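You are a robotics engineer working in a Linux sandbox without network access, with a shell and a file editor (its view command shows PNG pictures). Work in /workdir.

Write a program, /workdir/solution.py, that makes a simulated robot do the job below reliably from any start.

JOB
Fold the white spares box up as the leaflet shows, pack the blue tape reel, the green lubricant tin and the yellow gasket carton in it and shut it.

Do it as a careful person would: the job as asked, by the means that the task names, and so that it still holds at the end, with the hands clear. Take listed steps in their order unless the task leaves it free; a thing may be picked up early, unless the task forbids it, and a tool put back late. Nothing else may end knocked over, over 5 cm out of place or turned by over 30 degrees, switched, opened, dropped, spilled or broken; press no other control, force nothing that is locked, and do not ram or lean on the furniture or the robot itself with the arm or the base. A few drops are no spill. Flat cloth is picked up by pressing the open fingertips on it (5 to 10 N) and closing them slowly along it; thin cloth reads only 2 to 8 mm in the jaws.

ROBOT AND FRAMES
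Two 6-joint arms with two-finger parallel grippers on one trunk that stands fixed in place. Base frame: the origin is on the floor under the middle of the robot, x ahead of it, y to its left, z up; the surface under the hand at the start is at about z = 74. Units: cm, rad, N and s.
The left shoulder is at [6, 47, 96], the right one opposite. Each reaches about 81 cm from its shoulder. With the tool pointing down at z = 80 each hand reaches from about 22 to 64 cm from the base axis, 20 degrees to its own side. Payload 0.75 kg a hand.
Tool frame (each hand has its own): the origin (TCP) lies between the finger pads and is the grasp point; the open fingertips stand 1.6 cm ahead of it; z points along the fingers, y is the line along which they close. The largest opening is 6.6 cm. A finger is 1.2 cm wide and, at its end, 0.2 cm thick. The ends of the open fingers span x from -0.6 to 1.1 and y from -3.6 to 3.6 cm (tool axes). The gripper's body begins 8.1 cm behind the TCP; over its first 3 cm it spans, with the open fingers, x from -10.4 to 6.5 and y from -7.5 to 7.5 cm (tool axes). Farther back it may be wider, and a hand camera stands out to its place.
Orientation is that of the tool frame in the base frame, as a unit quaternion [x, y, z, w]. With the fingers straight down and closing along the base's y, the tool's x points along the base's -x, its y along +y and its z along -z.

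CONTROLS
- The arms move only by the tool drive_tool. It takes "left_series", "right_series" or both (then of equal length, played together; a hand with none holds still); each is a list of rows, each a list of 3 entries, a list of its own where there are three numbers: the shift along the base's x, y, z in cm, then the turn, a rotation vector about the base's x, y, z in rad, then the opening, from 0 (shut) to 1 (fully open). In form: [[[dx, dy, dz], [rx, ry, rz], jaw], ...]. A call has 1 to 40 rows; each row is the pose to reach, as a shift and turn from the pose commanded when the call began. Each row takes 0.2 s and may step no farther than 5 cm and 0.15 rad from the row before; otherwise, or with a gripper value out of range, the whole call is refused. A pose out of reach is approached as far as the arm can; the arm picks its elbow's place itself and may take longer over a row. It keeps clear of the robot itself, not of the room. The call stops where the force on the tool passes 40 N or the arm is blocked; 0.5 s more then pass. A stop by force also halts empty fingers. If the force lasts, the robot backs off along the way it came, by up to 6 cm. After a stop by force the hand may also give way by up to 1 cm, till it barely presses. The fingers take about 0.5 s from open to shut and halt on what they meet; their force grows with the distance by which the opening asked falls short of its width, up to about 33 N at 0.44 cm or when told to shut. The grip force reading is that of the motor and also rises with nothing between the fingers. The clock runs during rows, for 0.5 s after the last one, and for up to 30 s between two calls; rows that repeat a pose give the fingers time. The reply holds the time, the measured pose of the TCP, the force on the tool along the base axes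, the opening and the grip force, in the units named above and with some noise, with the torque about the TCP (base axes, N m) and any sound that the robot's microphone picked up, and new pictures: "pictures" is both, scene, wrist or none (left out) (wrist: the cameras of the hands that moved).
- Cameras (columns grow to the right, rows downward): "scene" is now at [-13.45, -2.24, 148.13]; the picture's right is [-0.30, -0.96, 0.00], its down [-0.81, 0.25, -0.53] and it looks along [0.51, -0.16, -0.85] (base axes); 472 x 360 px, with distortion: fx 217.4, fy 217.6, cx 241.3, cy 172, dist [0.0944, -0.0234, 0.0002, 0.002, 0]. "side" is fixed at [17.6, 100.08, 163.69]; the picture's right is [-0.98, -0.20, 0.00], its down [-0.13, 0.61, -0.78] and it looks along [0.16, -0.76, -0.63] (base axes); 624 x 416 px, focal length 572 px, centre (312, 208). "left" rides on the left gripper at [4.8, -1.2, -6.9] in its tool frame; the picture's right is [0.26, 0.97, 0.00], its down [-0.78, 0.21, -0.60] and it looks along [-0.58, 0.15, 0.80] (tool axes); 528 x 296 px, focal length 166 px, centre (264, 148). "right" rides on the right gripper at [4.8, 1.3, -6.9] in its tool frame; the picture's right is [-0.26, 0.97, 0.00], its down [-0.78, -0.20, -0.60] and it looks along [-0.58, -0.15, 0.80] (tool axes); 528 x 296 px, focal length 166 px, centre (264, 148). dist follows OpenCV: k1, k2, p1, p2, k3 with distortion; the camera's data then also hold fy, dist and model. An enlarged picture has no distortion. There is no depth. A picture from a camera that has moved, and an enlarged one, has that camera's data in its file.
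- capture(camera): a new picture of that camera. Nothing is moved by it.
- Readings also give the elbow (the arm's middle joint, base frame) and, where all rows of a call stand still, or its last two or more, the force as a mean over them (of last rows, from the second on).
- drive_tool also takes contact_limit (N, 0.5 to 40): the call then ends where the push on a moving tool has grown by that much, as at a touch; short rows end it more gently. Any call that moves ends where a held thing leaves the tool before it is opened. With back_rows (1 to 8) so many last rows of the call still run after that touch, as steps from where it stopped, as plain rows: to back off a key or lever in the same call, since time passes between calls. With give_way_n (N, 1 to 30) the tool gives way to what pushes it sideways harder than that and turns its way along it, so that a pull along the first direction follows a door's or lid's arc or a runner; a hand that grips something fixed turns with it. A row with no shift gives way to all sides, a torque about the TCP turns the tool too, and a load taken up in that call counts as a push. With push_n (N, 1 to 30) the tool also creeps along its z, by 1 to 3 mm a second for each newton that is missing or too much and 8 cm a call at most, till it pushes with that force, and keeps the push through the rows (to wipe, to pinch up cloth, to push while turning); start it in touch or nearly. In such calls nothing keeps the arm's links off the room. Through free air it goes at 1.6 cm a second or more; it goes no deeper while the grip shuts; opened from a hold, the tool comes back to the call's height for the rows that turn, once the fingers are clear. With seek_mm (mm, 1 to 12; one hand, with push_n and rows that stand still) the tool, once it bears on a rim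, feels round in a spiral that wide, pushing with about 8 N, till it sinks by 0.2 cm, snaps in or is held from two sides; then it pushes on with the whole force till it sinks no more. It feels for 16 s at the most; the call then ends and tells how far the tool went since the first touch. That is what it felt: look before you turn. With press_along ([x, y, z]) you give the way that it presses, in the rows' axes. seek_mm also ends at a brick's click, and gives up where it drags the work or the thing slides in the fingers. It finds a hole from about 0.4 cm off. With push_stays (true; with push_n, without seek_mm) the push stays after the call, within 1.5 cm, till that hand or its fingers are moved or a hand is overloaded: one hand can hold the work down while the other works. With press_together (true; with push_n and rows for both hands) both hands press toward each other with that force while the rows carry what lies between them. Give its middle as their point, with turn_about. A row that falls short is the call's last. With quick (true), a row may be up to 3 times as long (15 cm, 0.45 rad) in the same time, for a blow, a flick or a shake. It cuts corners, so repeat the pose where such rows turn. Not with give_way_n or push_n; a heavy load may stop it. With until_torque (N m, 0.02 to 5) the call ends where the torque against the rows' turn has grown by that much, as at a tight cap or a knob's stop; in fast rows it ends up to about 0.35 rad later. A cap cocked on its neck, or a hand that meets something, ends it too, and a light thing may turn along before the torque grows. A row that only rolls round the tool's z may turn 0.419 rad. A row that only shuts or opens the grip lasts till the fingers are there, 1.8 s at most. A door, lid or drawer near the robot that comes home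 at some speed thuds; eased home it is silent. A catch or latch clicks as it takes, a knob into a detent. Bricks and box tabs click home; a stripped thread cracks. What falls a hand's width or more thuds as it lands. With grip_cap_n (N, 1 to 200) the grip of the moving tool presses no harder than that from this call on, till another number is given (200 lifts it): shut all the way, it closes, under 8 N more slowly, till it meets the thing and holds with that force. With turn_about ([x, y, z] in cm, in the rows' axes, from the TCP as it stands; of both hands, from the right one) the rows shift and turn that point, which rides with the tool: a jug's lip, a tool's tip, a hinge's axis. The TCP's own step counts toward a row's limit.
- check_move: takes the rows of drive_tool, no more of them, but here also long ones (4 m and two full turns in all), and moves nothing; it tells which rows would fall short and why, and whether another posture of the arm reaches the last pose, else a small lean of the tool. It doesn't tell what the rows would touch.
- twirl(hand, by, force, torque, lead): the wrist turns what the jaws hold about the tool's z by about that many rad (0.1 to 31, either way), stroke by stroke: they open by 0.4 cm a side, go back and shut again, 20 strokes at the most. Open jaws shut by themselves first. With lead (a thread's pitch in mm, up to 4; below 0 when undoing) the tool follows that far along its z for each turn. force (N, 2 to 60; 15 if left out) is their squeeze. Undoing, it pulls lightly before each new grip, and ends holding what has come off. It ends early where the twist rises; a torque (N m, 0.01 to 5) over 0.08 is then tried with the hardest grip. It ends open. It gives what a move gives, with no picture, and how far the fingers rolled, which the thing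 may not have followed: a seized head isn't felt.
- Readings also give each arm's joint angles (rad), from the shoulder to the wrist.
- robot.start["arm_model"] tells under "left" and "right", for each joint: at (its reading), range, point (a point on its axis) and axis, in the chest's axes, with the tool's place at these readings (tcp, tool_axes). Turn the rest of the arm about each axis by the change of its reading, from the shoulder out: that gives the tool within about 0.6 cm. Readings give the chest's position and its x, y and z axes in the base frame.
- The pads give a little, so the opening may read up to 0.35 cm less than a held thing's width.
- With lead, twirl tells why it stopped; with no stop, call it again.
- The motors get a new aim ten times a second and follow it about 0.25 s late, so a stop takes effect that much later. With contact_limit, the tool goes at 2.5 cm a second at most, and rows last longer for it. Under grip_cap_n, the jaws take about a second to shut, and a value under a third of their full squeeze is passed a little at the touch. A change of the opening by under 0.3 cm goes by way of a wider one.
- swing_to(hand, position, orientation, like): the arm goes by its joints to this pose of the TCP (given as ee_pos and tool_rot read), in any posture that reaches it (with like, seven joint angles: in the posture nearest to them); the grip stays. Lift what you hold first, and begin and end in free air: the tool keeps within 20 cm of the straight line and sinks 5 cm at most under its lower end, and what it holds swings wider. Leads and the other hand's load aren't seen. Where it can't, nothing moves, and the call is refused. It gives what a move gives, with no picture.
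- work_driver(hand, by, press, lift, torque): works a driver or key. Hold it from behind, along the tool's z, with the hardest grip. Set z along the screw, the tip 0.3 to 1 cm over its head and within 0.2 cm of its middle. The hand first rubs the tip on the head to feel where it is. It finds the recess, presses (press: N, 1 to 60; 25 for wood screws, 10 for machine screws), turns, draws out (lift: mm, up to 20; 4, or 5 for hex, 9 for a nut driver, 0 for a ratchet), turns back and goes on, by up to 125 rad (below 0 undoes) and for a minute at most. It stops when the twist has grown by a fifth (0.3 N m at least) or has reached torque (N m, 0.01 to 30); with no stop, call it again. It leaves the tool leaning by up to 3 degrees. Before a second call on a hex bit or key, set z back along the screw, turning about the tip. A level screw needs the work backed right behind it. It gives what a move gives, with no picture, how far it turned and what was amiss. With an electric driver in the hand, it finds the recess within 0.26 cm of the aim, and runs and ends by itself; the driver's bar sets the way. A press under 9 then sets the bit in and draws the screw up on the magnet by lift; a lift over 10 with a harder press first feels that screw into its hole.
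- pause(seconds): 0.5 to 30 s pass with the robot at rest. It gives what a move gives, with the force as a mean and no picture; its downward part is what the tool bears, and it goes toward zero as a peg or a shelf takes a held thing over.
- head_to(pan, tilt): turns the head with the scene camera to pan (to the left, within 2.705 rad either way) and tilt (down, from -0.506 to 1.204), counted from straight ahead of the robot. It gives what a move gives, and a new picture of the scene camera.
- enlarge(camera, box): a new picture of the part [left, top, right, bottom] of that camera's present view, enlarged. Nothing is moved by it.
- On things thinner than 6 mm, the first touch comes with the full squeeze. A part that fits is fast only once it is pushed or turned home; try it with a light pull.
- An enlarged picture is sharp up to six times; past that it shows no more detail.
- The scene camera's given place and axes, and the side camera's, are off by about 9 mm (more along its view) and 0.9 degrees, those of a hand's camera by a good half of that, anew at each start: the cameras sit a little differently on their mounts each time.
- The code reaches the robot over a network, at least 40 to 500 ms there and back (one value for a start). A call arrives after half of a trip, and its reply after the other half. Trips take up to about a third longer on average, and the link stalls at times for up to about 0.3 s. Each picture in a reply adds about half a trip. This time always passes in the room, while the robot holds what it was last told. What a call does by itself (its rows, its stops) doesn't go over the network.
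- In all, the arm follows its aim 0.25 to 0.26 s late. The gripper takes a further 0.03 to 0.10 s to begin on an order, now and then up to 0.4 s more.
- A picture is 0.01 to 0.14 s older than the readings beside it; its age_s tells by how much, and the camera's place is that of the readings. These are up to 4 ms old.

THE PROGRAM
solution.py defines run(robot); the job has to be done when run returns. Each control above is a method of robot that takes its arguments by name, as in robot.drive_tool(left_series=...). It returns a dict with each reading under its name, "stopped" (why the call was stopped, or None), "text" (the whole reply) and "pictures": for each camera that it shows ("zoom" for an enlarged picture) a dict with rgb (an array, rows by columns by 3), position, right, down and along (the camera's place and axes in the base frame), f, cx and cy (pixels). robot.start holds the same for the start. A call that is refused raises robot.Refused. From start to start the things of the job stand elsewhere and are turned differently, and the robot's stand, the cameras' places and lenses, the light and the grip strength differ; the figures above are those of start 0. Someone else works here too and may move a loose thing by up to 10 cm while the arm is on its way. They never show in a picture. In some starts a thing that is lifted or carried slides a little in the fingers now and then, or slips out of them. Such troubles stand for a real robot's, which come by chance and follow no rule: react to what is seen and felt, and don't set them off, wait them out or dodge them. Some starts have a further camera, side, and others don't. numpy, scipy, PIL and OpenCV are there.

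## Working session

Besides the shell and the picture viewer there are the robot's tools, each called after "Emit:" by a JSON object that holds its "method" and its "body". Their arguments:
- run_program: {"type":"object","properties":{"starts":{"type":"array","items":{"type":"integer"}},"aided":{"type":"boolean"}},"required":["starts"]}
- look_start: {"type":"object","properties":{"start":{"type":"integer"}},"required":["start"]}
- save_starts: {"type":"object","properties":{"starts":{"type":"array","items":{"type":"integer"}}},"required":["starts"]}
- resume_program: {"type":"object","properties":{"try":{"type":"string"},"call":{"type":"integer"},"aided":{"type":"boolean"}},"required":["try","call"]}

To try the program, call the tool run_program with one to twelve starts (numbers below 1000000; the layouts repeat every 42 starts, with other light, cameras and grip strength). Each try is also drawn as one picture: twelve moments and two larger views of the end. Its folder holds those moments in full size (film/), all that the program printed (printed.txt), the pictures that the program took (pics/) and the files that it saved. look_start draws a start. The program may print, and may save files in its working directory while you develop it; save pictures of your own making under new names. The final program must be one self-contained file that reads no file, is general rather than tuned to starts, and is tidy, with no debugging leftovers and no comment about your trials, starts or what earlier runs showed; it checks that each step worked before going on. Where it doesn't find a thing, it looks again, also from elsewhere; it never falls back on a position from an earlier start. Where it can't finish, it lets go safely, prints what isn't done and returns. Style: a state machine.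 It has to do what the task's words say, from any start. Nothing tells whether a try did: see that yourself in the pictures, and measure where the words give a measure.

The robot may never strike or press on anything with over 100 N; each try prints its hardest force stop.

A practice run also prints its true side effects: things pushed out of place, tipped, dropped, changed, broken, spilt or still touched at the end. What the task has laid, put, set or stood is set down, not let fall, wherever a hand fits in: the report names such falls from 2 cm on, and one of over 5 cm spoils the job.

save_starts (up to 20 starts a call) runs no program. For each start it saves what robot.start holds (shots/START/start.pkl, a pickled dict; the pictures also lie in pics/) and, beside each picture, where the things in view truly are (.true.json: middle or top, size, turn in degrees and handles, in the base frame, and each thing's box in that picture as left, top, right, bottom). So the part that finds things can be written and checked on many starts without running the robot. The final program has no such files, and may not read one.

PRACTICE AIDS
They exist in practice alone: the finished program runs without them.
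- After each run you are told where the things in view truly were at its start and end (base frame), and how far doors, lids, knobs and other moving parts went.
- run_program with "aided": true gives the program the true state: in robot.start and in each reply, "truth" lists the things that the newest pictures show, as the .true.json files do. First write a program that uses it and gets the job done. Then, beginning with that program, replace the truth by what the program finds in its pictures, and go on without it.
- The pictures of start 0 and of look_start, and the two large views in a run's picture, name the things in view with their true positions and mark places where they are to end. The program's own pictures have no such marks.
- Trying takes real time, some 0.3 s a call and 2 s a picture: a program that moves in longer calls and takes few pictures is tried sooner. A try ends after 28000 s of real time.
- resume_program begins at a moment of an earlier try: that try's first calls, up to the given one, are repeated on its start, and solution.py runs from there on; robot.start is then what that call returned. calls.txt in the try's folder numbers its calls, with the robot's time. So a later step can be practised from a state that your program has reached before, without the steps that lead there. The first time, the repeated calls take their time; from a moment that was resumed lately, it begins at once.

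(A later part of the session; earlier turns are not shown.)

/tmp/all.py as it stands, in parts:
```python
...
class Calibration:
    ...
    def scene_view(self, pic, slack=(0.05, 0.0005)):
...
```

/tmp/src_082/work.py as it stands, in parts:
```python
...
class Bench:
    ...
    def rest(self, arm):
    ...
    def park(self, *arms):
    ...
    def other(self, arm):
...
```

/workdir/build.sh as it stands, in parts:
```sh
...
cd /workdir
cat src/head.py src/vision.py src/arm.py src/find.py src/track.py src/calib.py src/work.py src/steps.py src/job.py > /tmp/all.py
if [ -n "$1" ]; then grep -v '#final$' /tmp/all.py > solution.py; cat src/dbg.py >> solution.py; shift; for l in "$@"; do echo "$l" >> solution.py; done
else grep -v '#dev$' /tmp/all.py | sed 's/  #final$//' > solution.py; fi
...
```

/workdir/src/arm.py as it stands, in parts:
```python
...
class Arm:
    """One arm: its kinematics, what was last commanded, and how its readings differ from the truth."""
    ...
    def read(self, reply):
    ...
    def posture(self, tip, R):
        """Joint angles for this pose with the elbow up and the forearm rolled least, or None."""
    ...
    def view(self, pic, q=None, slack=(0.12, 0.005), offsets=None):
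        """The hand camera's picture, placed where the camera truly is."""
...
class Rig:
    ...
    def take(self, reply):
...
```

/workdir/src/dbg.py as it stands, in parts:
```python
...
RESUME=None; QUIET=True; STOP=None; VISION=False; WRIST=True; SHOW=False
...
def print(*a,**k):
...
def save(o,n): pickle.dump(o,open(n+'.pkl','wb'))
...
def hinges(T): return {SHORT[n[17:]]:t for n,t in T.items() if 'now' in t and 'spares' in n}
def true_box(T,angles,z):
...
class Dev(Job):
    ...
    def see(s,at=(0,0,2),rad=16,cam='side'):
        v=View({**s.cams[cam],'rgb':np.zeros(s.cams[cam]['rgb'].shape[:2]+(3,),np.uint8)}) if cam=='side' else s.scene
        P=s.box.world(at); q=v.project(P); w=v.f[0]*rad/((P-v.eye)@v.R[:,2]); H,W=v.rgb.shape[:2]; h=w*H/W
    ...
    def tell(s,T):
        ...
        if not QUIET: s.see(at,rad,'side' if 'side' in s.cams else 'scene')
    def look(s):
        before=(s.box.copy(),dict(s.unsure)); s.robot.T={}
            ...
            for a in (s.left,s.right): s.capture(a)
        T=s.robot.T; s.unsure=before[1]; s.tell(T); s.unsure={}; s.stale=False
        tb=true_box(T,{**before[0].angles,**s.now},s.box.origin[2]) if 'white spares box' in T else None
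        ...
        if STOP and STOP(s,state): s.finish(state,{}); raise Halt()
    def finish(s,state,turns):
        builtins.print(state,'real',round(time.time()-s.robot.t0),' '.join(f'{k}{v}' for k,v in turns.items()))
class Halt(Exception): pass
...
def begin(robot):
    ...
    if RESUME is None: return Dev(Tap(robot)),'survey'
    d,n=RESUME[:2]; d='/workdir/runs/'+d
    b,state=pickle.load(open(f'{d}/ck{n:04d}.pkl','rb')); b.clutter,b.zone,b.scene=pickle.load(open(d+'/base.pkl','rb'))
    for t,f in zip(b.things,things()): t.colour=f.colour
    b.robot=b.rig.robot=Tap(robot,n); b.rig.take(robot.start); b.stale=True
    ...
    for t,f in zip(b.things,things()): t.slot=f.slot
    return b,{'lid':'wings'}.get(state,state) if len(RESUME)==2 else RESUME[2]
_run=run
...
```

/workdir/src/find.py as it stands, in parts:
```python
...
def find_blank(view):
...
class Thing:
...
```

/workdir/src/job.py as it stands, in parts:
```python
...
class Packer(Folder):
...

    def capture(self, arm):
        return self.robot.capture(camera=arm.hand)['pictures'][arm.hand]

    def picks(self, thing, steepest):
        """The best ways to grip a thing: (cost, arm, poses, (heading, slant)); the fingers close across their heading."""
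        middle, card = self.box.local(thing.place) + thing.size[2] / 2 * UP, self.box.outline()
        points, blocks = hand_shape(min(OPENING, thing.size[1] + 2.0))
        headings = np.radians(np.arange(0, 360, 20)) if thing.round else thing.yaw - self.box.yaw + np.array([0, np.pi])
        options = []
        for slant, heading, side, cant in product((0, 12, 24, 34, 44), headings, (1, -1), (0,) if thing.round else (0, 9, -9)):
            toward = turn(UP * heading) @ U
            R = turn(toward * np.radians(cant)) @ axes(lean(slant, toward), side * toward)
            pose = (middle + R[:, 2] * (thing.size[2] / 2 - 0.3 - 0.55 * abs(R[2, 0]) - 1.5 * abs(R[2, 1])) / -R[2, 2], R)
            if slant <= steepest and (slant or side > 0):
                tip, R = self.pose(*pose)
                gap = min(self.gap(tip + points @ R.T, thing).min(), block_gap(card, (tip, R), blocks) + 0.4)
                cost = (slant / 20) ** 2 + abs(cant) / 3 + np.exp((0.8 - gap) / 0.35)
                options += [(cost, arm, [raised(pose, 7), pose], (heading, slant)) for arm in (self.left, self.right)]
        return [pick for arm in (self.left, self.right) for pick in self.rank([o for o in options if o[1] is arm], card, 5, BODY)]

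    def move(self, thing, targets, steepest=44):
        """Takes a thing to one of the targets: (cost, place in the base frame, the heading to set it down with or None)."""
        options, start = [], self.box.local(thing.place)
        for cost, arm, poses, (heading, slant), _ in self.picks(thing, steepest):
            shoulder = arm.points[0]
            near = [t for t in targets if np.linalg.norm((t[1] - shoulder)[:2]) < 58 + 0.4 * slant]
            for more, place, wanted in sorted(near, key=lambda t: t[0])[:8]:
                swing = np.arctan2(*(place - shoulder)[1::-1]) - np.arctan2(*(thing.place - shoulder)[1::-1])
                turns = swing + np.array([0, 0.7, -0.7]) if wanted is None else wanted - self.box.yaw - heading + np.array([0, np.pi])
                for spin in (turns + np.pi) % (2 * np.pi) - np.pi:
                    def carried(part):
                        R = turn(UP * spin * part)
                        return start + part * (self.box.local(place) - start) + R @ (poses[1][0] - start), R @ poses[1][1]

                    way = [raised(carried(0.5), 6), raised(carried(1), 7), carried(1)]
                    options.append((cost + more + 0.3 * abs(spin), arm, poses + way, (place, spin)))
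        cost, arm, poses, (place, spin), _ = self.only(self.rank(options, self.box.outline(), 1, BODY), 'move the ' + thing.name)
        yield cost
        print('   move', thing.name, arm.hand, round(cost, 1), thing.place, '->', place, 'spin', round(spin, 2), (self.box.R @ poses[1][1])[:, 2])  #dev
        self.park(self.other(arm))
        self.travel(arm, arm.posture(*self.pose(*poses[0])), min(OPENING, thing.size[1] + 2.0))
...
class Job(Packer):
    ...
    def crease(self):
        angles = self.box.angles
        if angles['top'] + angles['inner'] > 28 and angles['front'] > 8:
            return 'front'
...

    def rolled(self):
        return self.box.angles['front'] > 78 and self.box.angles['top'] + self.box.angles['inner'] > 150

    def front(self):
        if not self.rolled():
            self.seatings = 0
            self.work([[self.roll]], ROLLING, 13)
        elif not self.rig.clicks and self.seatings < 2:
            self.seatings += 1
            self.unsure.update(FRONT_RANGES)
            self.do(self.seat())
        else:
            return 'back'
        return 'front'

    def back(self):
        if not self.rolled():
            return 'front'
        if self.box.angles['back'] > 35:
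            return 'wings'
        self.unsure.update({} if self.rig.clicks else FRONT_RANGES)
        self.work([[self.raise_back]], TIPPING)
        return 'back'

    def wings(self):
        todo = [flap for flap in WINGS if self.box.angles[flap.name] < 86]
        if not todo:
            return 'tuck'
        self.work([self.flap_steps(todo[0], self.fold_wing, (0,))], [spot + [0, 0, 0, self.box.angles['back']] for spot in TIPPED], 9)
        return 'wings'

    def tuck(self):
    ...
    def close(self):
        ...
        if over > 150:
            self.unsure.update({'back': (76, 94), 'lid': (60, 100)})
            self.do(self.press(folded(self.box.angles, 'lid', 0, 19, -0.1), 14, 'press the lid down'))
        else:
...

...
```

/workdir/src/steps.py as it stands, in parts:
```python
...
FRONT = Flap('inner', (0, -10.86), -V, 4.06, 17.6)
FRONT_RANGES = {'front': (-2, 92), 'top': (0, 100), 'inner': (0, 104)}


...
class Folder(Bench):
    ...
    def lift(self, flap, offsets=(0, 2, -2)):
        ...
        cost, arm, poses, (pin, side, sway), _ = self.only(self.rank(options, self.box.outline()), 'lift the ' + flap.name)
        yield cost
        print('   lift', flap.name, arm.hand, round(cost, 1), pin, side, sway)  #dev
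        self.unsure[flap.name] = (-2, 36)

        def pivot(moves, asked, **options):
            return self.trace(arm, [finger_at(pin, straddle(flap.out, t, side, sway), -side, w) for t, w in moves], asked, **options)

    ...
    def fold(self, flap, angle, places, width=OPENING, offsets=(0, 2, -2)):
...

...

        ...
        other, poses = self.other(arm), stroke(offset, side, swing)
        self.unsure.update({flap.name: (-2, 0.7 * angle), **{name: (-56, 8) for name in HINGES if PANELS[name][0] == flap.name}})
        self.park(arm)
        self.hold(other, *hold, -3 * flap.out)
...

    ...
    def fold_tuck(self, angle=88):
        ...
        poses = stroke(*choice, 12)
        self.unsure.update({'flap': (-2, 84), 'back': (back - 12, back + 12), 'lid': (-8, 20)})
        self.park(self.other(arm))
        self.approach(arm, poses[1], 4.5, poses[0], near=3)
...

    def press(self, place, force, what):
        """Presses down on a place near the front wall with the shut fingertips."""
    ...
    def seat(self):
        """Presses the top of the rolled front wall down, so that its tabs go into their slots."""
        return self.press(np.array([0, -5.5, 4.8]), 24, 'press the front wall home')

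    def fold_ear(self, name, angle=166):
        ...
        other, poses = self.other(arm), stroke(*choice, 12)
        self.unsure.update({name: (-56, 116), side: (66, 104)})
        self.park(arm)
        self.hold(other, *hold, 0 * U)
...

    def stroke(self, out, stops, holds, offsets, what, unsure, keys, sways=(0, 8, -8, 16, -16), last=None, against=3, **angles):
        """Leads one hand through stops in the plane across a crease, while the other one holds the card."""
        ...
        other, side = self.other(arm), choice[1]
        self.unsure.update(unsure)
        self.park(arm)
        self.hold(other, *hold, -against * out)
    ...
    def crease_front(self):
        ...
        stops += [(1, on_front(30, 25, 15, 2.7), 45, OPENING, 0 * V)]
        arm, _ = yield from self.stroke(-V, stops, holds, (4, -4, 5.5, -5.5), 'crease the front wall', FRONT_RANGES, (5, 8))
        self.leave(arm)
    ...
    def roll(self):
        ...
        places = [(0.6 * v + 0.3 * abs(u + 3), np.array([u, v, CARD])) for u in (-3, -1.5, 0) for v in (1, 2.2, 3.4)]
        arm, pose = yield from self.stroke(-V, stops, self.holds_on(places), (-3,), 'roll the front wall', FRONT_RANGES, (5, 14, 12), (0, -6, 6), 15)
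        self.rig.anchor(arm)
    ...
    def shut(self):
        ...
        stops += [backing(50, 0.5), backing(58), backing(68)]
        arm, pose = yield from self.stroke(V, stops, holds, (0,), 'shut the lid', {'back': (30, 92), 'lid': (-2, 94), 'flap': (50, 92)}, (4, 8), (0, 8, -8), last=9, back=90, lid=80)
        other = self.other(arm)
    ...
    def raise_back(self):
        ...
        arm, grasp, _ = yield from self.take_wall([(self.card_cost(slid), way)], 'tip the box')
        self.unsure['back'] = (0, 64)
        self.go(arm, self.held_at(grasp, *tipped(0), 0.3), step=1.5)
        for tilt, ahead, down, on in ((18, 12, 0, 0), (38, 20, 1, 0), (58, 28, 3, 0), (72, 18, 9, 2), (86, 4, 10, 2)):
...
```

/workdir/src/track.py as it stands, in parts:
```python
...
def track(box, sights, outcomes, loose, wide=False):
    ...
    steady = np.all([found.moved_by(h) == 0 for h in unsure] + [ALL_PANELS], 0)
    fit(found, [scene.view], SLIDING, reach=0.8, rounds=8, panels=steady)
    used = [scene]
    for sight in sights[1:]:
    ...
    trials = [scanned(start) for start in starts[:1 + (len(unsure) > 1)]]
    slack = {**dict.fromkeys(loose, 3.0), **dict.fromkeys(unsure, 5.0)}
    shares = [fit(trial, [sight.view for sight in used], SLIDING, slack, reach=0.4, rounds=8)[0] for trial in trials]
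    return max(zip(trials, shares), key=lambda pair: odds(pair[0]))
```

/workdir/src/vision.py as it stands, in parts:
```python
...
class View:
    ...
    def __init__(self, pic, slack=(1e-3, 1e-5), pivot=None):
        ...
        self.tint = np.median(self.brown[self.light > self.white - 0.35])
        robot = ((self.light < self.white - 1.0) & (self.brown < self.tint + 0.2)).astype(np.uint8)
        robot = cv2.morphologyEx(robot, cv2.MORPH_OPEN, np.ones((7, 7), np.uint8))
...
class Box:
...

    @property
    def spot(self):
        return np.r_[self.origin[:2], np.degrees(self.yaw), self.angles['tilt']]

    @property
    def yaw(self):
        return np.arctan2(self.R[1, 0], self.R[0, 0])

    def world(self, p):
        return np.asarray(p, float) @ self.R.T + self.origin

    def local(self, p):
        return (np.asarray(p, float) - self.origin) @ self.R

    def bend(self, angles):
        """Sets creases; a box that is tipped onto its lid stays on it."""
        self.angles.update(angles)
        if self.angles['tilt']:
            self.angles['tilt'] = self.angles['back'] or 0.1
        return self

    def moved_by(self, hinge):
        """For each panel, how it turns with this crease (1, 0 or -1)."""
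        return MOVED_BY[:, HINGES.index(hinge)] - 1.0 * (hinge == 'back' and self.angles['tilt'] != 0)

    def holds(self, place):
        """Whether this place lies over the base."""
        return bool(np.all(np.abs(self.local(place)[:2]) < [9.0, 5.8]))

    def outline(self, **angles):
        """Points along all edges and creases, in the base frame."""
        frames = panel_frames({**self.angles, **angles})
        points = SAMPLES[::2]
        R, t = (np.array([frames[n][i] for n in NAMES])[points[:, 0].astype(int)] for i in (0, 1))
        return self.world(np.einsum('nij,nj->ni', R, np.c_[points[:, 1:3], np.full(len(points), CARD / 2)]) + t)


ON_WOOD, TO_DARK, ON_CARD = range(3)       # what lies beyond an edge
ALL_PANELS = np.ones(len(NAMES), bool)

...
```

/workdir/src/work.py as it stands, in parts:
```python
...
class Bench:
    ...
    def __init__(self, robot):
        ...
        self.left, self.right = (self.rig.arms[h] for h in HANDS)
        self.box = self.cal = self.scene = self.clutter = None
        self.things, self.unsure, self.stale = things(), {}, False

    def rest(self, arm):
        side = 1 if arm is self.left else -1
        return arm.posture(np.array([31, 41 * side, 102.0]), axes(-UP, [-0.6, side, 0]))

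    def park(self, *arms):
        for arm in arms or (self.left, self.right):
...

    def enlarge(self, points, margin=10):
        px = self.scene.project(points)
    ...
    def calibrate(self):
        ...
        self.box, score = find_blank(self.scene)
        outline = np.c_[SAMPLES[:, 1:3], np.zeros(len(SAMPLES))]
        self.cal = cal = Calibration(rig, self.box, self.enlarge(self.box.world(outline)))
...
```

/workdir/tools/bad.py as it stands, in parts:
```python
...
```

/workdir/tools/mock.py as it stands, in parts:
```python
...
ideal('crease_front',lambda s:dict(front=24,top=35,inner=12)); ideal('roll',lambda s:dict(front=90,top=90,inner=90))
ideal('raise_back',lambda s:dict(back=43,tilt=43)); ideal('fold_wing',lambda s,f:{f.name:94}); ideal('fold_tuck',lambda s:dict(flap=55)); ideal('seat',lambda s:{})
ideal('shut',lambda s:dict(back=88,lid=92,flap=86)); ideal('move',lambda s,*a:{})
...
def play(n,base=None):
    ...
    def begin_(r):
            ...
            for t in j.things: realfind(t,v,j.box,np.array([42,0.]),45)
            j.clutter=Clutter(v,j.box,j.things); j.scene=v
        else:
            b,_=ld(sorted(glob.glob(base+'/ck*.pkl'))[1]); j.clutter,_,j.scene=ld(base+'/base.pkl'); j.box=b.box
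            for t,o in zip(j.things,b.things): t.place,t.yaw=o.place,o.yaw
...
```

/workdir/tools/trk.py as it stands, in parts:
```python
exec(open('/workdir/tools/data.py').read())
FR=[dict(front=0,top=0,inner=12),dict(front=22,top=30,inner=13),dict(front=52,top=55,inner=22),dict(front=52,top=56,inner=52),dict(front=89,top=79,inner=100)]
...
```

View /tmp/m.png

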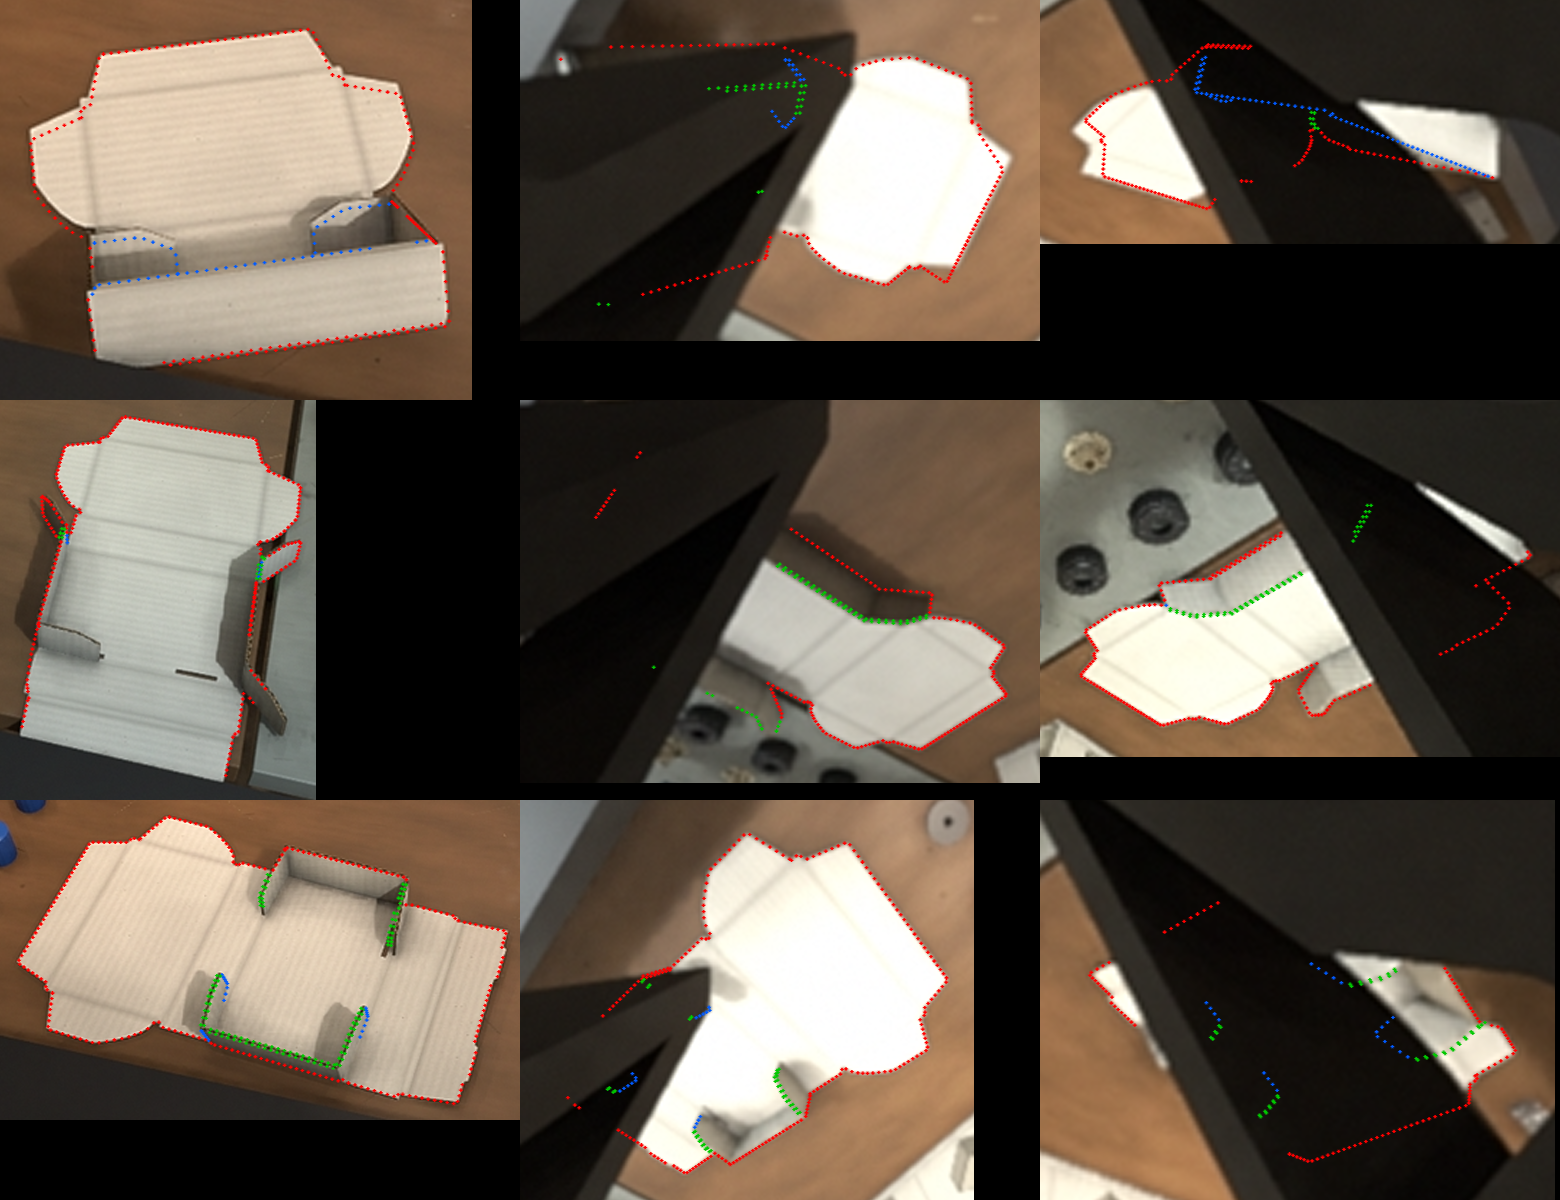

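```bash
cd /workdir; cat > /tmp/a.py <<'E'
exec(open('/workdir/tools/dev.py').read())
st=ld('/workdir/shots/0/start.pkl')
for h,side in (('left',1),('right',-1)):
    a=Arm(st,h); v0=View(st['pictures'][h]); Rc=a.R.T@v0.R; pc=a.R.T@(v0.eye-a.tip)
    for tip,ln,tw,ro in (((32,2+36*side,105),40,(0.1,-side),0),((32,2+36*side,105),40,(0.1,-side),0.4),((30,2+34*side,104),38,(0.15,-side),0.3),((33,2+33*side,104),36,(0.05,-side),0.3),((33,2+33*side,104),42,(0.05,-side),0.3)):
        R=axes(lean(ln,tw),turn(UP*ro*side)@np.r_[-np.array(tw),0]); q=a.posture(np.array(tip,float),R)
        v0.R=R@Rc; v0.eye=tip+R@pc; v0.pivot=v0.eye
        out=[]
        for b in (Box([35,5,74],-np.pi/2),Box([34,5,74],0),Box([24,7.5,74],-1.2,dict(tilt=43,back=43,front=90,top=80,inner=100,sideL=90,sideR=90)),Box([35,2,74],0,dict(back=45,front=90,top=80,inner=100))):
            px=v0.project(b.outline()); out.append(np.r_[px.min(0),px.max(0)].round().astype(int))
        print(h,tip,ln,ro,q,v0.eye.round(),*out)
    print(a.limits.T)
E
python3 /tmp/a.py
```

```text
left (32, 38, 105) 40 0 [-0.18 -0.35  2.07  0.7   1.51 -1.73] [ 30.  47. 109.] [203   9 343 103] [207 -61 333  98] [163  -5 322 108] [206  27 314 101]
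left (32, 38, 105) 40 0.4 [-0.18 -0.34  2.06  0.7   1.51 -1.23] [ 28.  46. 109.] [197 -17 318 119] [198 -57 340  98] [157 -16 319  92] [198   0 293 104]
left (30, 36, 104) 38 0.3 [-0.09 -0.44  2.16  0.67  1.41 -1.24] [ 26.  44. 108.] [195  -5 325 121] [197 -51 346 104] [156   3 324  95] [197  11 301 108]
left (33, 35, 104) 36 0.3 [-0.02 -0.3   2.03  0.64  1.42 -1.27] [ 30.  43. 109.] [196  -2 330 124] [197 -64 343 107] [148   3 324  97] [199  14 303 112]
left (33, 35, 104) 42 0.3 [-0.08 -0.29  2.07  0.74  1.44 -1.34] [ 30.  43. 108.] [204 -25 340 113] [205 -96 362  95] [154 -18 338  85] [206  -7 311  99]
[[-3.01 -1.78  0.07 -3.01 -1.79 -3.01]
 [ 3.01  1.18  3.07  3.01  2.16  3.01]]
right (32, -34, 105) 40 0 [-0.02 -0.36  2.08  0.71  1.41 -1.61] [ 30. -43. 109.] [197  33 322 109] [226  27 319 112] [240  67 344 113] [217  26 318 133]
right (32, -34, 105) 40 0.4 [-0.02 -0.36  2.08  0.71  1.41 -1.11] [ 28. -42. 109.] [224   4 334 120] [240   3 338 105] [261  40 377 103] [232  -2 347 121]
right (30, -32, 104) 38 0.3 [ 0.09 -0.44  2.16  0.67  1.3  -1.1 ] [ 26. -40. 109.] [218  16 335 124] [236  14 338 112] [257  56 375 109] [227   8 345 131]
right (33, -31, 104) 36 0.3 [ 0.13 -0.29  2.02  0.64  1.33 -1.15] [ 30. -39. 109.] [214  23 333 127] [235  18 334 118] [254  61 372 115] [225  12 341 138]
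right (33, -31, 104) 42 0.3 [ 0.07 -0.29  2.07  0.75  1.34 -1.23] [ 30. -39. 108.] [205   1 326 116] [225  -2 326 105] [246  43 365 102] [215 -10 335 124]
[[-3.01 -1.78  0.07 -3.01 -1.79 -3.01]
 [ 3.01  1.18  3.07  3.01  2.16  3.01]]
```

```bash
cd /workdir; python3 - <<'E'
def sub(f,a,b,n=1):
    s=open(f).read(); assert s.count(a)>=1,(f,a); open(f,'w').write(s.replace(a,b) if n==0 else s.replace(a,b,n))
V='src/vision.py'
sub(V,"robot = ((self.light < self.white - 1.0) & (self.brown < self.tint + 0.2)).astype(np.uint8)","robot = (self.light < self.white - np.where(self.brown < self.tint + 0.2, 1.0, 1.9)).astype(np.uint8)")
T='src/track.py'
sub(T,"    fit(found, [scene.view], SLIDING, reach=0.8, rounds=8, panels=steady)\n","""    giving = {h: 3.0 for h in loose if h not in unsure}
    fit(found, [scene.view], SLIDING, giving, reach=1.2, rounds=9, panels=steady)
""")
sub(T,"""    slack = {**dict.fromkeys(loose, 3.0), **dict.fromkeys(unsure, 5.0)}
    shares = [fit(trial, [sight.view for sight in used], SLIDING, slack, reach=0.4, rounds=8)[0] for trial in trials]""",
"""    shares = [fit(trial, [sight.view for sight in used], SLIDING, {**giving, **dict.fromkeys(unsure, 5.0)}, 0.5, 9)[0] for trial in trials]""")
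W='src/work.py'
sub(W,"""        self.box = self.cal = self.scene = self.clutter = None
        self.things, self.unsure, self.stale = things(), {}, False
""","""        self.box = self.cal = self.clutter = None
        self.things, self.views = things(), {}
        self.outcomes, self.fixed, self.stale = [], {}, False      # what the last step may have done to the creases; those that are fast
""")
sub(W,"""    def rest(self, arm):
        side = 1 if arm is self.left else -1
        return arm.posture(np.array([31, 41 * side, 102.0]), axes(-UP, [-0.6, side, 0]))
""","""    def rest(self, arm):
        \"\"\"The posture in which an arm is out of the way and its camera looks at the work place from the side.\"\"\"
        side = 1 if arm is self.left else -1
        return arm.posture(np.array([32, 2 + 36 * side, 105.0]), axes(lean(39, [0.1, -side]), [-0.1, side, 0]))
""")
s=open(W).read()
i=s.index("    def enlarge("); j=s.index("        outline = np.c_[SAMPLES")
s=s[:i]+'''    def capture(self, arm):
        return self.robot.capture(camera=arm.hand)['pictures'][arm.hand]

    def enlarge(self, points, margin=10, camera='scene'):
        px, size = self.views[camera].project(points), np.array(self.views[camera].rgb.shape[1::-1])
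        low = np.clip(px.min(0) - margin, 0, size - 30)
        high = np.clip(px.max(0) + margin, low + 30, size)
        return self.robot.enlarge(camera=camera, box=[int(v) for v in (*low, *high)])['pictures']['zoom']

    def sights(self, points, margin, arms):
        """Close views of these points from the head and from the hands at rest."""
        views = [self.cal.scene_view(self.enlarge(points, margin))]
        for arm in arms:
            if arm.hand not in self.views:
                self.views[arm.hand] = arm.view(self.capture(arm))
            views.append(arm.view(self.enlarge(points, margin, arm.hand), slack=(1.0, 0.03)))
        return [Sight(view, self.clutter) for view in views]

    def look(self):
        """Finds the box's place and creases anew; where it is not as expected, it looks again, more widely."""
        self.park()
        for wide in (False, False, True):
            points = np.vstack([self.box.copy().bend(outcome).outline() for outcome in [{}] + self.outcomes])
            loose = [h for h in HINGES if abs(self.box.angles[h]) > 5 and h not in self.fixed]
            outcomes = self.outcomes + [{h: self.box.angles[h] for h in loose}] * wide
            sights = self.sights(points, 70 if wide else 8, (self.left, self.right) if outcomes else ())
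            box, share = track(self.box, sights, outcomes, loose, wide)
            print('   track', wide, round(share, 2))  #dev
            moved = np.linalg.norm(box.origin - self.box.origin) > 5
            if share > (0.45 if wide else 0.55) and (wide or not moved):
                self.box, self.outcomes, self.stale = box, [], False
                return
            if moved and share > 0.4:
                self.box = box
        raise Failed('the box is not to be made out')

    def calibrate(self):
        rig = self.rig
        self.park()
        self.views = {'scene': View(rig.take(self.robot.head_to(pan=0.25, tilt=0.95))['pictures']['scene'])}
        self.box, score = find_blank(self.views['scene'])
'''+s[j:]
open(W,'w').write(s)
S='src/steps.py'
sub(S,"FRONT_RANGES = {'front': (-2, 92), 'top': (0, 100), 'inner': (0, 104)}\n","""CREASED, HALF_ROLLED, ROLLED = ({'front': wall, 'top': top, 'inner': inner} for wall, top, inner in ((22, 24, 13), (52, 55, 30), (89, 80, 99)))
SHUT = {'back': 87, 'lid': 92, 'flap': 86}
""")
sub(S,"        self.unsure[flap.name] = (-2, 36)\n","        self.outcomes = [{flap.name: 12}]\n")
sub(S,"        self.unsure.update({flap.name: (-2, 0.7 * angle), **{name: (-56, 8) for name in HINGES if PANELS[name][0] == flap.name}})\n",
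 "        self.outcomes = [{flap.name: 0.6 * angle, **{ear: -38 for ear in HINGES if PANELS[ear][0] == flap.name}}]\n")
sub(S,"        self.unsure.update({'flap': (-2, 84), 'back': (back - 12, back + 12), 'lid': (-8, 20)})\n","        self.outcomes = [{'flap': 0.6 * angle, 'lid': 2}]\n")
sub(S,"        self.unsure.update({name: (-56, 116), side: (66, 104)})\n","        self.outcomes = [{name: 86, side: 84}]\n")
sub(S,"what, unsure, keys,","what, outcomes, keys,")
sub(S,"        self.unsure.update(unsure)\n","        self.outcomes = outcomes\n")
sub(S,"'crease the front wall', FRONT_RANGES,","'crease the front wall', [CREASED],")
sub(S,"'roll the front wall', FRONT_RANGES,","'roll the front wall', [HALF_ROLLED, ROLLED],")
sub(S,"{'back': (30, 92), 'lid': (-2, 94), 'flap': (50, 92)}","[SHUT, {'back': 55, 'lid': 40}]")
sub(S,"        self.unsure['back'] = (0, 64)\n","        self.outcomes = [{'back': 43}] + [HALF_ROLLED] * (not self.fixed)\n")
sub(S,"    def press(self, place, force, what):","    def press(self, place, force, what, outcomes):")
sub(S,"""        yield cost
        self.park(self.other(arm))
        self.approach(arm, poses[1], 0, poses[0])
        for share""","""        yield cost
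        self.outcomes = outcomes
        self.park(self.other(arm))
        self.approach(arm, poses[1], 0, poses[0])
        for share""")
sub(S,"'press the front wall home')","'press the front wall home', [HALF_ROLLED])")
J='src/job.py'
sub(J,"""    def capture(self, arm):
        return self.robot.capture(camera=arm.hand)['pictures'][arm.hand]

""","")
s=open(J).read()
i=s.index("    def rolled(self):"); j=s.index("    def wings(self):")
s=s[:i]+'''    def rolled(self):
        """Whether the front wall stands, as it does only with its inner panel down; once its tabs have clicked the tray is fast."""
        if self.box.angles['front'] < 75 and not self.fixed:
            self.rig.clicks = 0
            return False
        tray = {**dict.fromkeys(('sideL', 'sideR', 'earFL', 'earFR'), 90), **ROLLED}
        self.box.bend(tray)
        self.fixed = tray if self.rig.clicks else {}
        return True

    def front(self):
        if not self.rolled():
            self.seatings = 0
            self.work([[self.roll]], ROLLING, 13)
        elif not self.fixed and self.seatings < 2:
            self.seatings += 1
            self.do(self.seat())
        else:
            return 'back'
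        return 'front'

    def back(self):
        if not self.rolled():
            return 'front'
        if self.box.angles['back'] > 33:
            self.box.bend({'earBL': 89, 'earBR': 89})
            return 'wings'
        self.work([[self.raise_back]], TIPPING)
        return 'back'

'''+s[j:]
s=s.replace("""            self.unsure.update({'back': (76, 94), 'lid': (60, 100)})
""","").replace("'press the lid down'))","'press the lid down', [SHUT]))").replace("angles['top'] + angles['inner'] > 28","angles['top'] + angles['inner'] > 23")
open(J,'w').write(s)

D='src/dbg.py'
s=open(D).read()
i=s.index("    def look(s):"); j=s.index("    def finish(")
s=s[:i]+'''    @property
    def unsure(s): return [h for h in HINGES if any(h in o for o in s.outcomes)]
    def sights(s,points,margin,arms):
        out=Job.sights(s,points,margin,arms); s.shots.append([{**{k:v for k,v in vars(x.view).items() if k in('R','eye','f','c','slack','pivot')},'png':cv2.imencode('.png',x.view.rgb)[1]} for x in out]); return out
    def look(s):
        before=(s.box.copy(),list(s.outcomes)); s.robot.T={}; s.shots=[]; unsure=s.unsure
        if unsure and s.off is not None:
            for k in unsure:
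                if k not in hinges(s.robot.T):
                    P=s.box.world(folded(s.box.angles,k,*np.mean(PANELS[k][3],0))); s.enlarge(P+[[3,3,3],[-3,-3,-3],[3,-3,3],[-3,3,3]],4)
        s.park(); n=s.robot.n; t0=time.process_time(); lost=False
        try: Job.look(s)
        except Failed:
            if VISION is True: raise
            lost=True
        T=s.robot.T; s.outcomes=before[1]; s.tell(T); s.outcomes=[]; s.stale=False
        tb=true_box(T,{**s.box.angles,**{k:h['now'] for k,h in hinges(T).items()}},s.box.origin[2]) if 'white spares box' in T else None
        if tb: tb.origin+=s.off
        pack=lambda b:b and (b.origin,b.yaw,b.angles)
        save(dict(n=n,before=pack(before[0]),outcomes=before[1],fixed=s.fixed,true=pack(tb),got=pack(s.box),listed=list(hinges(T)),shots=s.shots,T=T),f'look{n:04d}')
        if tb:
            e=s.box.spot-tb.spot; e[2]=(e[2]+180)%360-180; bad={k:round(s.box.angles[k]-tb.angles[k]) for k in hinges(T) if abs(s.box.angles[k]-tb.angles[k])>3}
            gross=lost or np.abs(e/[1.0,1.0,12,12]).max()>1 or max([abs(v) for k,v in bad.items() if k not in('top','inner','flap')],default=0)>16
            print('   VISION','GROSS' if gross else 'err',e.round(1),bad,f'{time.process_time()-t0:.0f}s')
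            if (gross and VISION=='rescue') or not VISION: s.box=tb
        else: print('   got',s.box.spot.round(1),{k:round(s.box.angles[k]) for k in unsure})
    def turn(s,state):
        print(f'== {state} call {s.robot.n} t {s.rig.reply["time"]:.0f} real {time.time()-s.robot.t0:.0f} spot',s.box and s.box.spot.round(1))
        if s.clutter is not None and not os.path.exists('base.pkl'): save((s.clutter,s.zone,s.views['scene']),'base')
        if s.cal: s.cal.shots=[]
        keep=s.robot,s.clutter,getattr(s,'zone',None),s.views,s.rig.reply; s.shots=[]
        s.robot=s.rig.robot=s.clutter=s.zone=s.views=None; s.rig.reply={k:v for k,v in keep[4].items() if k!='pictures'}
        col=[t.colour for t in s.things]
        for t in s.things: t.colour=None
        save((s,state),f'ck{keep[0].n:04d}')
        for t,c in zip(s.things,col): t.colour=c
        s.robot,s.clutter,s.zone,s.views,s.rig.reply=keep; s.rig.robot=s.robot
        if STOP and STOP(s,state): s.finish(state,{}); raise Halt()
'''+s[j:]
s=s.replace("if cam=='side' else s.scene","if cam=='side' else s.views['scene']")
i=s.index("    d,n=RESUME[:2]"); j=s.index("    for t,f in zip(b.things,things()): t.colour")
s=s[:i]+'''    def ck(r): return pickle.load(open(f'/workdir/runs/{r[0]}/ck{r[1]:04d}.pkl','rb'))
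    R=min(RESUME,key=lambda r:abs(ck(r)[0].rig.reply['time']-robot.start['time'])); n=R[1]; print('resume',R)
    b,state=ck(R); b.clutter,b.zone,scene=pickle.load(open(f'/workdir/runs/{R[0]}/base.pkl','rb')); b.views={'scene':scene}
'''+s[j:]
s=s.replace("return b,{'lid':'wings'}.get(state,state) if len(RESUME)==2 else RESUME[2]","return b,state if len(R)==2 else R[2]")
open(D,'w').write(s)
M='tools/mock.py'
sub(M,"s.unsure={}; s.stale=False","s.outcomes=[]; s.stale=False")
sub(M,"j.scene=v","j.views={'scene':v}")
sub(M,"j.clutter,_,j.scene=ld(base+'/base.pkl');","j.clutter,_,sc=ld(base+'/base.pkl'); j.views={'scene':sc};")
sub(M,"ideal('seat',lambda s:{})","ideal('seat',lambda s:setattr(s.rig,'clicks',2) or {})")
E
grep -n "unsure\|self.scene\b" src/{steps,job,work}.py; export OMP_NUM_THREADS=1; ./build.sh dev; (python3 tools/mock.py 082_start10 > /tmp/mo.txt 2>&1 &) ; python3 tools/trk.py 1 082_start9 > /tmp/b.txt; python3 tools/bad.py /tmp/b.txt; sleep 20; cat /tmp/mo.txt; grep -i "could not\|travel" /tmp/mock/log.txt
```

```text
rt9 21 0.8s 0.91 [-0.2 -0.1 -0.7  0. ] earFR 84+5 inner 8-5
rt9 22 0.9s 0.86 [-0.2 -0.1 -0.7  0. ] inner 13-5
rt9 24 6.7s 0.86 [-0.3 -0.  -0.5  0. ] front 24+3 top 22-13 inner 14+7
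rt9 26 4.6s 0.91 [-0.3 -0.  -0.6  0. ] front 89-2 top 80-37 inner 99-1
70 [-0.22 -0.05 -0.73 -0.53] [0.08 0.08 0.2  0.47]
pack real 79 clear3 sides7 ears6 crease4 front3 back3 wings6 tuck3 pack20
10 sim time 1579
```

```bash
cd /workdir; awk '/== pack/{f=1} f' /tmp/mock/log.txt | grep -v "^ [lr] " | cut -c1-170 | head -14
```

```text
== pack call 407 t 1094 real 55 spot [ 32.2   3.4 -21.    0. ]
    carry the box right 0.0 [ 0.   -5.58  2.  ] [ 0.  0. -1.] (array([35.,  2., -5.,  0.]), 0, 0.5)
== pack call 415 t 1118 real 56 spot [35.  2. -5.  0.]
   move blue tape reel right 0.4 [ 32.   -19.    73.98] -> [29.94  1.54 74.26] spin -0.7 [ 0.  0. -1.]
== pack call 429 t 1151 real 57 spot [35.  2. -5.  0.]
   move green lubricant tin right 0.3 [ 48.5  -16.    73.98] -> [ 36.5  -16.    73.98] spin 0.16 [ 0.  0. -1.]
== pack call 443 t 1174 real 58 spot [35.  2. -5.  0.]
   move green lubricant tin right 0.2 [ 36.5  -16.    73.98] -> [ 36.5  -16.    73.98] spin 0.0 [ 0.  0. -1.]
== pack call 457 t 1198 real 59 spot [35.  2. -5.  0.]
   move green lubricant tin right 0.2 [ 36.5  -16.    73.98] -> [ 36.5  -16.    73.98] spin 0.0 [ 0.  0. -1.]
== pack call 471 t 1222 real 61 spot [35.  2. -5.  0.]
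   move green lubricant tin right 0.2 [ 36.5  -16.    73.98] -> [ 36.5  -16.    73.98] spin 0.0 [ 0.  0. -1.]
== pack call 485 t 1246 real 62 spot [35.  2. -5.  0.]
   move green lubricant tin right 0.2 [ 36.5  -16.    73.98] -> [ 36.5  -16.    73.98] spin 0.0 [ 0.  0. -1.]
```

```bash
cd /workdir; cat > /tmp/a.py <<'E'
exec(open('/workdir/tools/data.py').read())
ims=[]
for run in ('082_start23','082_start0','082_start9','082_start10'):
  D=dataset(run); n=0
  for i,L in list(enumerate(D))[::-1]:
    t=unpack(L['true']); v=None
    if not t: continue
    for th in things():
        x=L['T'].get(th.name)
        if not x or n>5: continue
        v=v or sview(L); off=(t.origin+t.R@folded(t.angles,'base',0,0)-L['T']['white spares box']['centre'])*[1,1,0]
        c=np.array(x['centre'])+off
        if not v.inside(v.project(c),25): continue
        if th.find(v,t,c,4):
            n+=1; print(run,i,th.name,th.misfits,(th.place-c)[:2],t.local(c)[:2])
            im=cv2.resize(v.rgb,None,fx=3,fy=3,interpolation=cv2.INTER_CUBIC); m=cv2.resize(th.colour(*v.hues()).astype(np.uint8)*255,None,fx=3,fy=3,interpolation=0)
            for p in v.project(th.solid(th.place,th.yaw)): cv2.circle(im,tuple(((p+.5)*3).astype(int)),1,(255,0,0),-1)
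            p=(v.project(c)*3).astype(int); sl=np.s_[max(p[1]-90,0):p[1]+90,max(p[0]-90,0):p[0]+90]
            ims.append(np.hstack([im[sl],np.dstack([m[sl]]*3)]))
sheet(ims[:12],4)
E
python3 /tmp/a.py
```

```text
082_start23 61 blue tape reel [0.25] [0.18 0.39] [-6.33  0.75]
082_start23 61 green lubricant tin [0.16] [0.13 0.28] [-1.78 -0.57]
082_start23 61 yellow gasket carton [0.1, 0.37, 0.38] [-0.04  0.26] [4.6  0.08]
082_start23 60 blue tape reel [0.14] [0.18 0.39] [-3.94  0.39]
082_start23 60 green lubricant tin [0.15] [0.22 0.28] [ 0.95 -0.63]
082_start23 59 blue tape reel [0.14] [0.13 0.43] [-3.94  0.29]
082_start0 30 blue tape reel [0.17] [0.64 0.09] [ 24.21 -13.38]
082_start0 30 green lubricant tin [0.24] [0.45 0.2 ] [ 32.82 -10.22]
082_start0 30 yellow gasket carton [0.11, 0.36, 0.39] [0.41 0.03] [ 13.39 -26.58]
082_start0 29 blue tape reel [0.18] [0.69 0.05] [24.46 -7.58]
082_start0 29 green lubricant tin [0.23] [0.49 0.19] [32.99 -4.21]
082_start0 28 blue tape reel [0.17] [0.64 0.03] [ 19.98 -17.32]
082_start9 69 yellow gasket carton [0.13, 0.52] [-0.49 -0.3 ] [32.6  23.28]
082_start9 68 yellow gasket carton [0.12, 0.57] [-0.47 -0.26] [32.08 19.26]
082_start9 67 yellow gasket carton [0.09, 0.52] [-0.46 -0.3 ] [32.26 20.05]
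082_start9 66 yellow gasket carton [0.12, 0.39] [-0.39 -0.32] [32.25 20.91]
082_start9 65 yellow gasket carton [0.12, 0.52] [-0.48 -0.27] [32.28 21.88]
082_start9 64 yellow gasket carton [0.11, 0.52] [-0.48 -0.29] [32.27 22.72]
082_start10 65 green lubricant tin [0.23] [0.36 0.12] [29.91 10.65]
082_start10 65 yellow gasket carton [0.13, 0.33, 0.38] [0.82 0.07] [32.28 24.49]
082_start10 64 blue tape reel [0.16] [0.4  0.07] [26.98 -5.22]
082_start10 64 green lubricant tin [0.23] [0.36 0.13] [29.95 11.06]
082_start10 64 yellow gasket carton [0.1, 0.34, 0.42] [0.78 0.12] [32.33 24.9 ]
082_start10 63 blue tape reel [0.11] [0.33 0.09] [27.12 -3.98]
```

View /tmp/m.png

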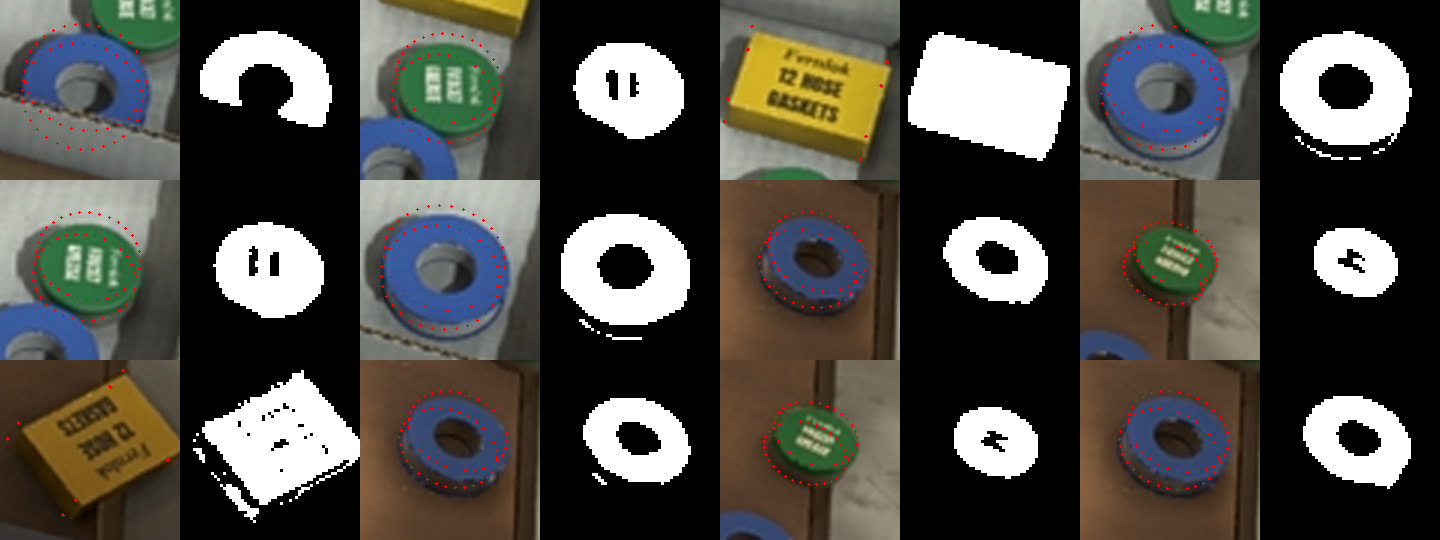

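```bash
cd /workdir; ls; wc -l src/*.py; cat build.sh
```

```text
build.sh
cache
pics
runs
shots
solution.py
src
start0
tools
   239 src/arm.py
    42 src/base0.py
   174 src/calib.py
   120 src/dbg.py
    33 src/exp0.py
   170 src/find.py
    17 src/geom0.py
    48 src/head.py
   393 src/job.py
    27 src/kin0.py
   583 src/steps.py
    91 src/track.py
   340 src/vision.py
   233 src/work.py
  2510 total
#!/bin/bash
# build.sh            -> final program;  build.sh dev [settings] -> development build
cd /workdir
cat src/head.py src/vision.py src/arm.py src/find.py src/track.py src/calib.py src/work.py src/steps.py src/job.py > /tmp/all.py
if [ -n "$1" ]; then grep -v '#final$' /tmp/all.py > solution.py; cat src/dbg.py >> solution.py; shift; for l in "$@"; do echo "$l" >> solution.py; done
else grep -v '#dev$' /tmp/all.py | sed 's/  #final$//' > solution.py; fi
python3 -c "import ast;ast.parse(open('/workdir/solution.py').read())"
```

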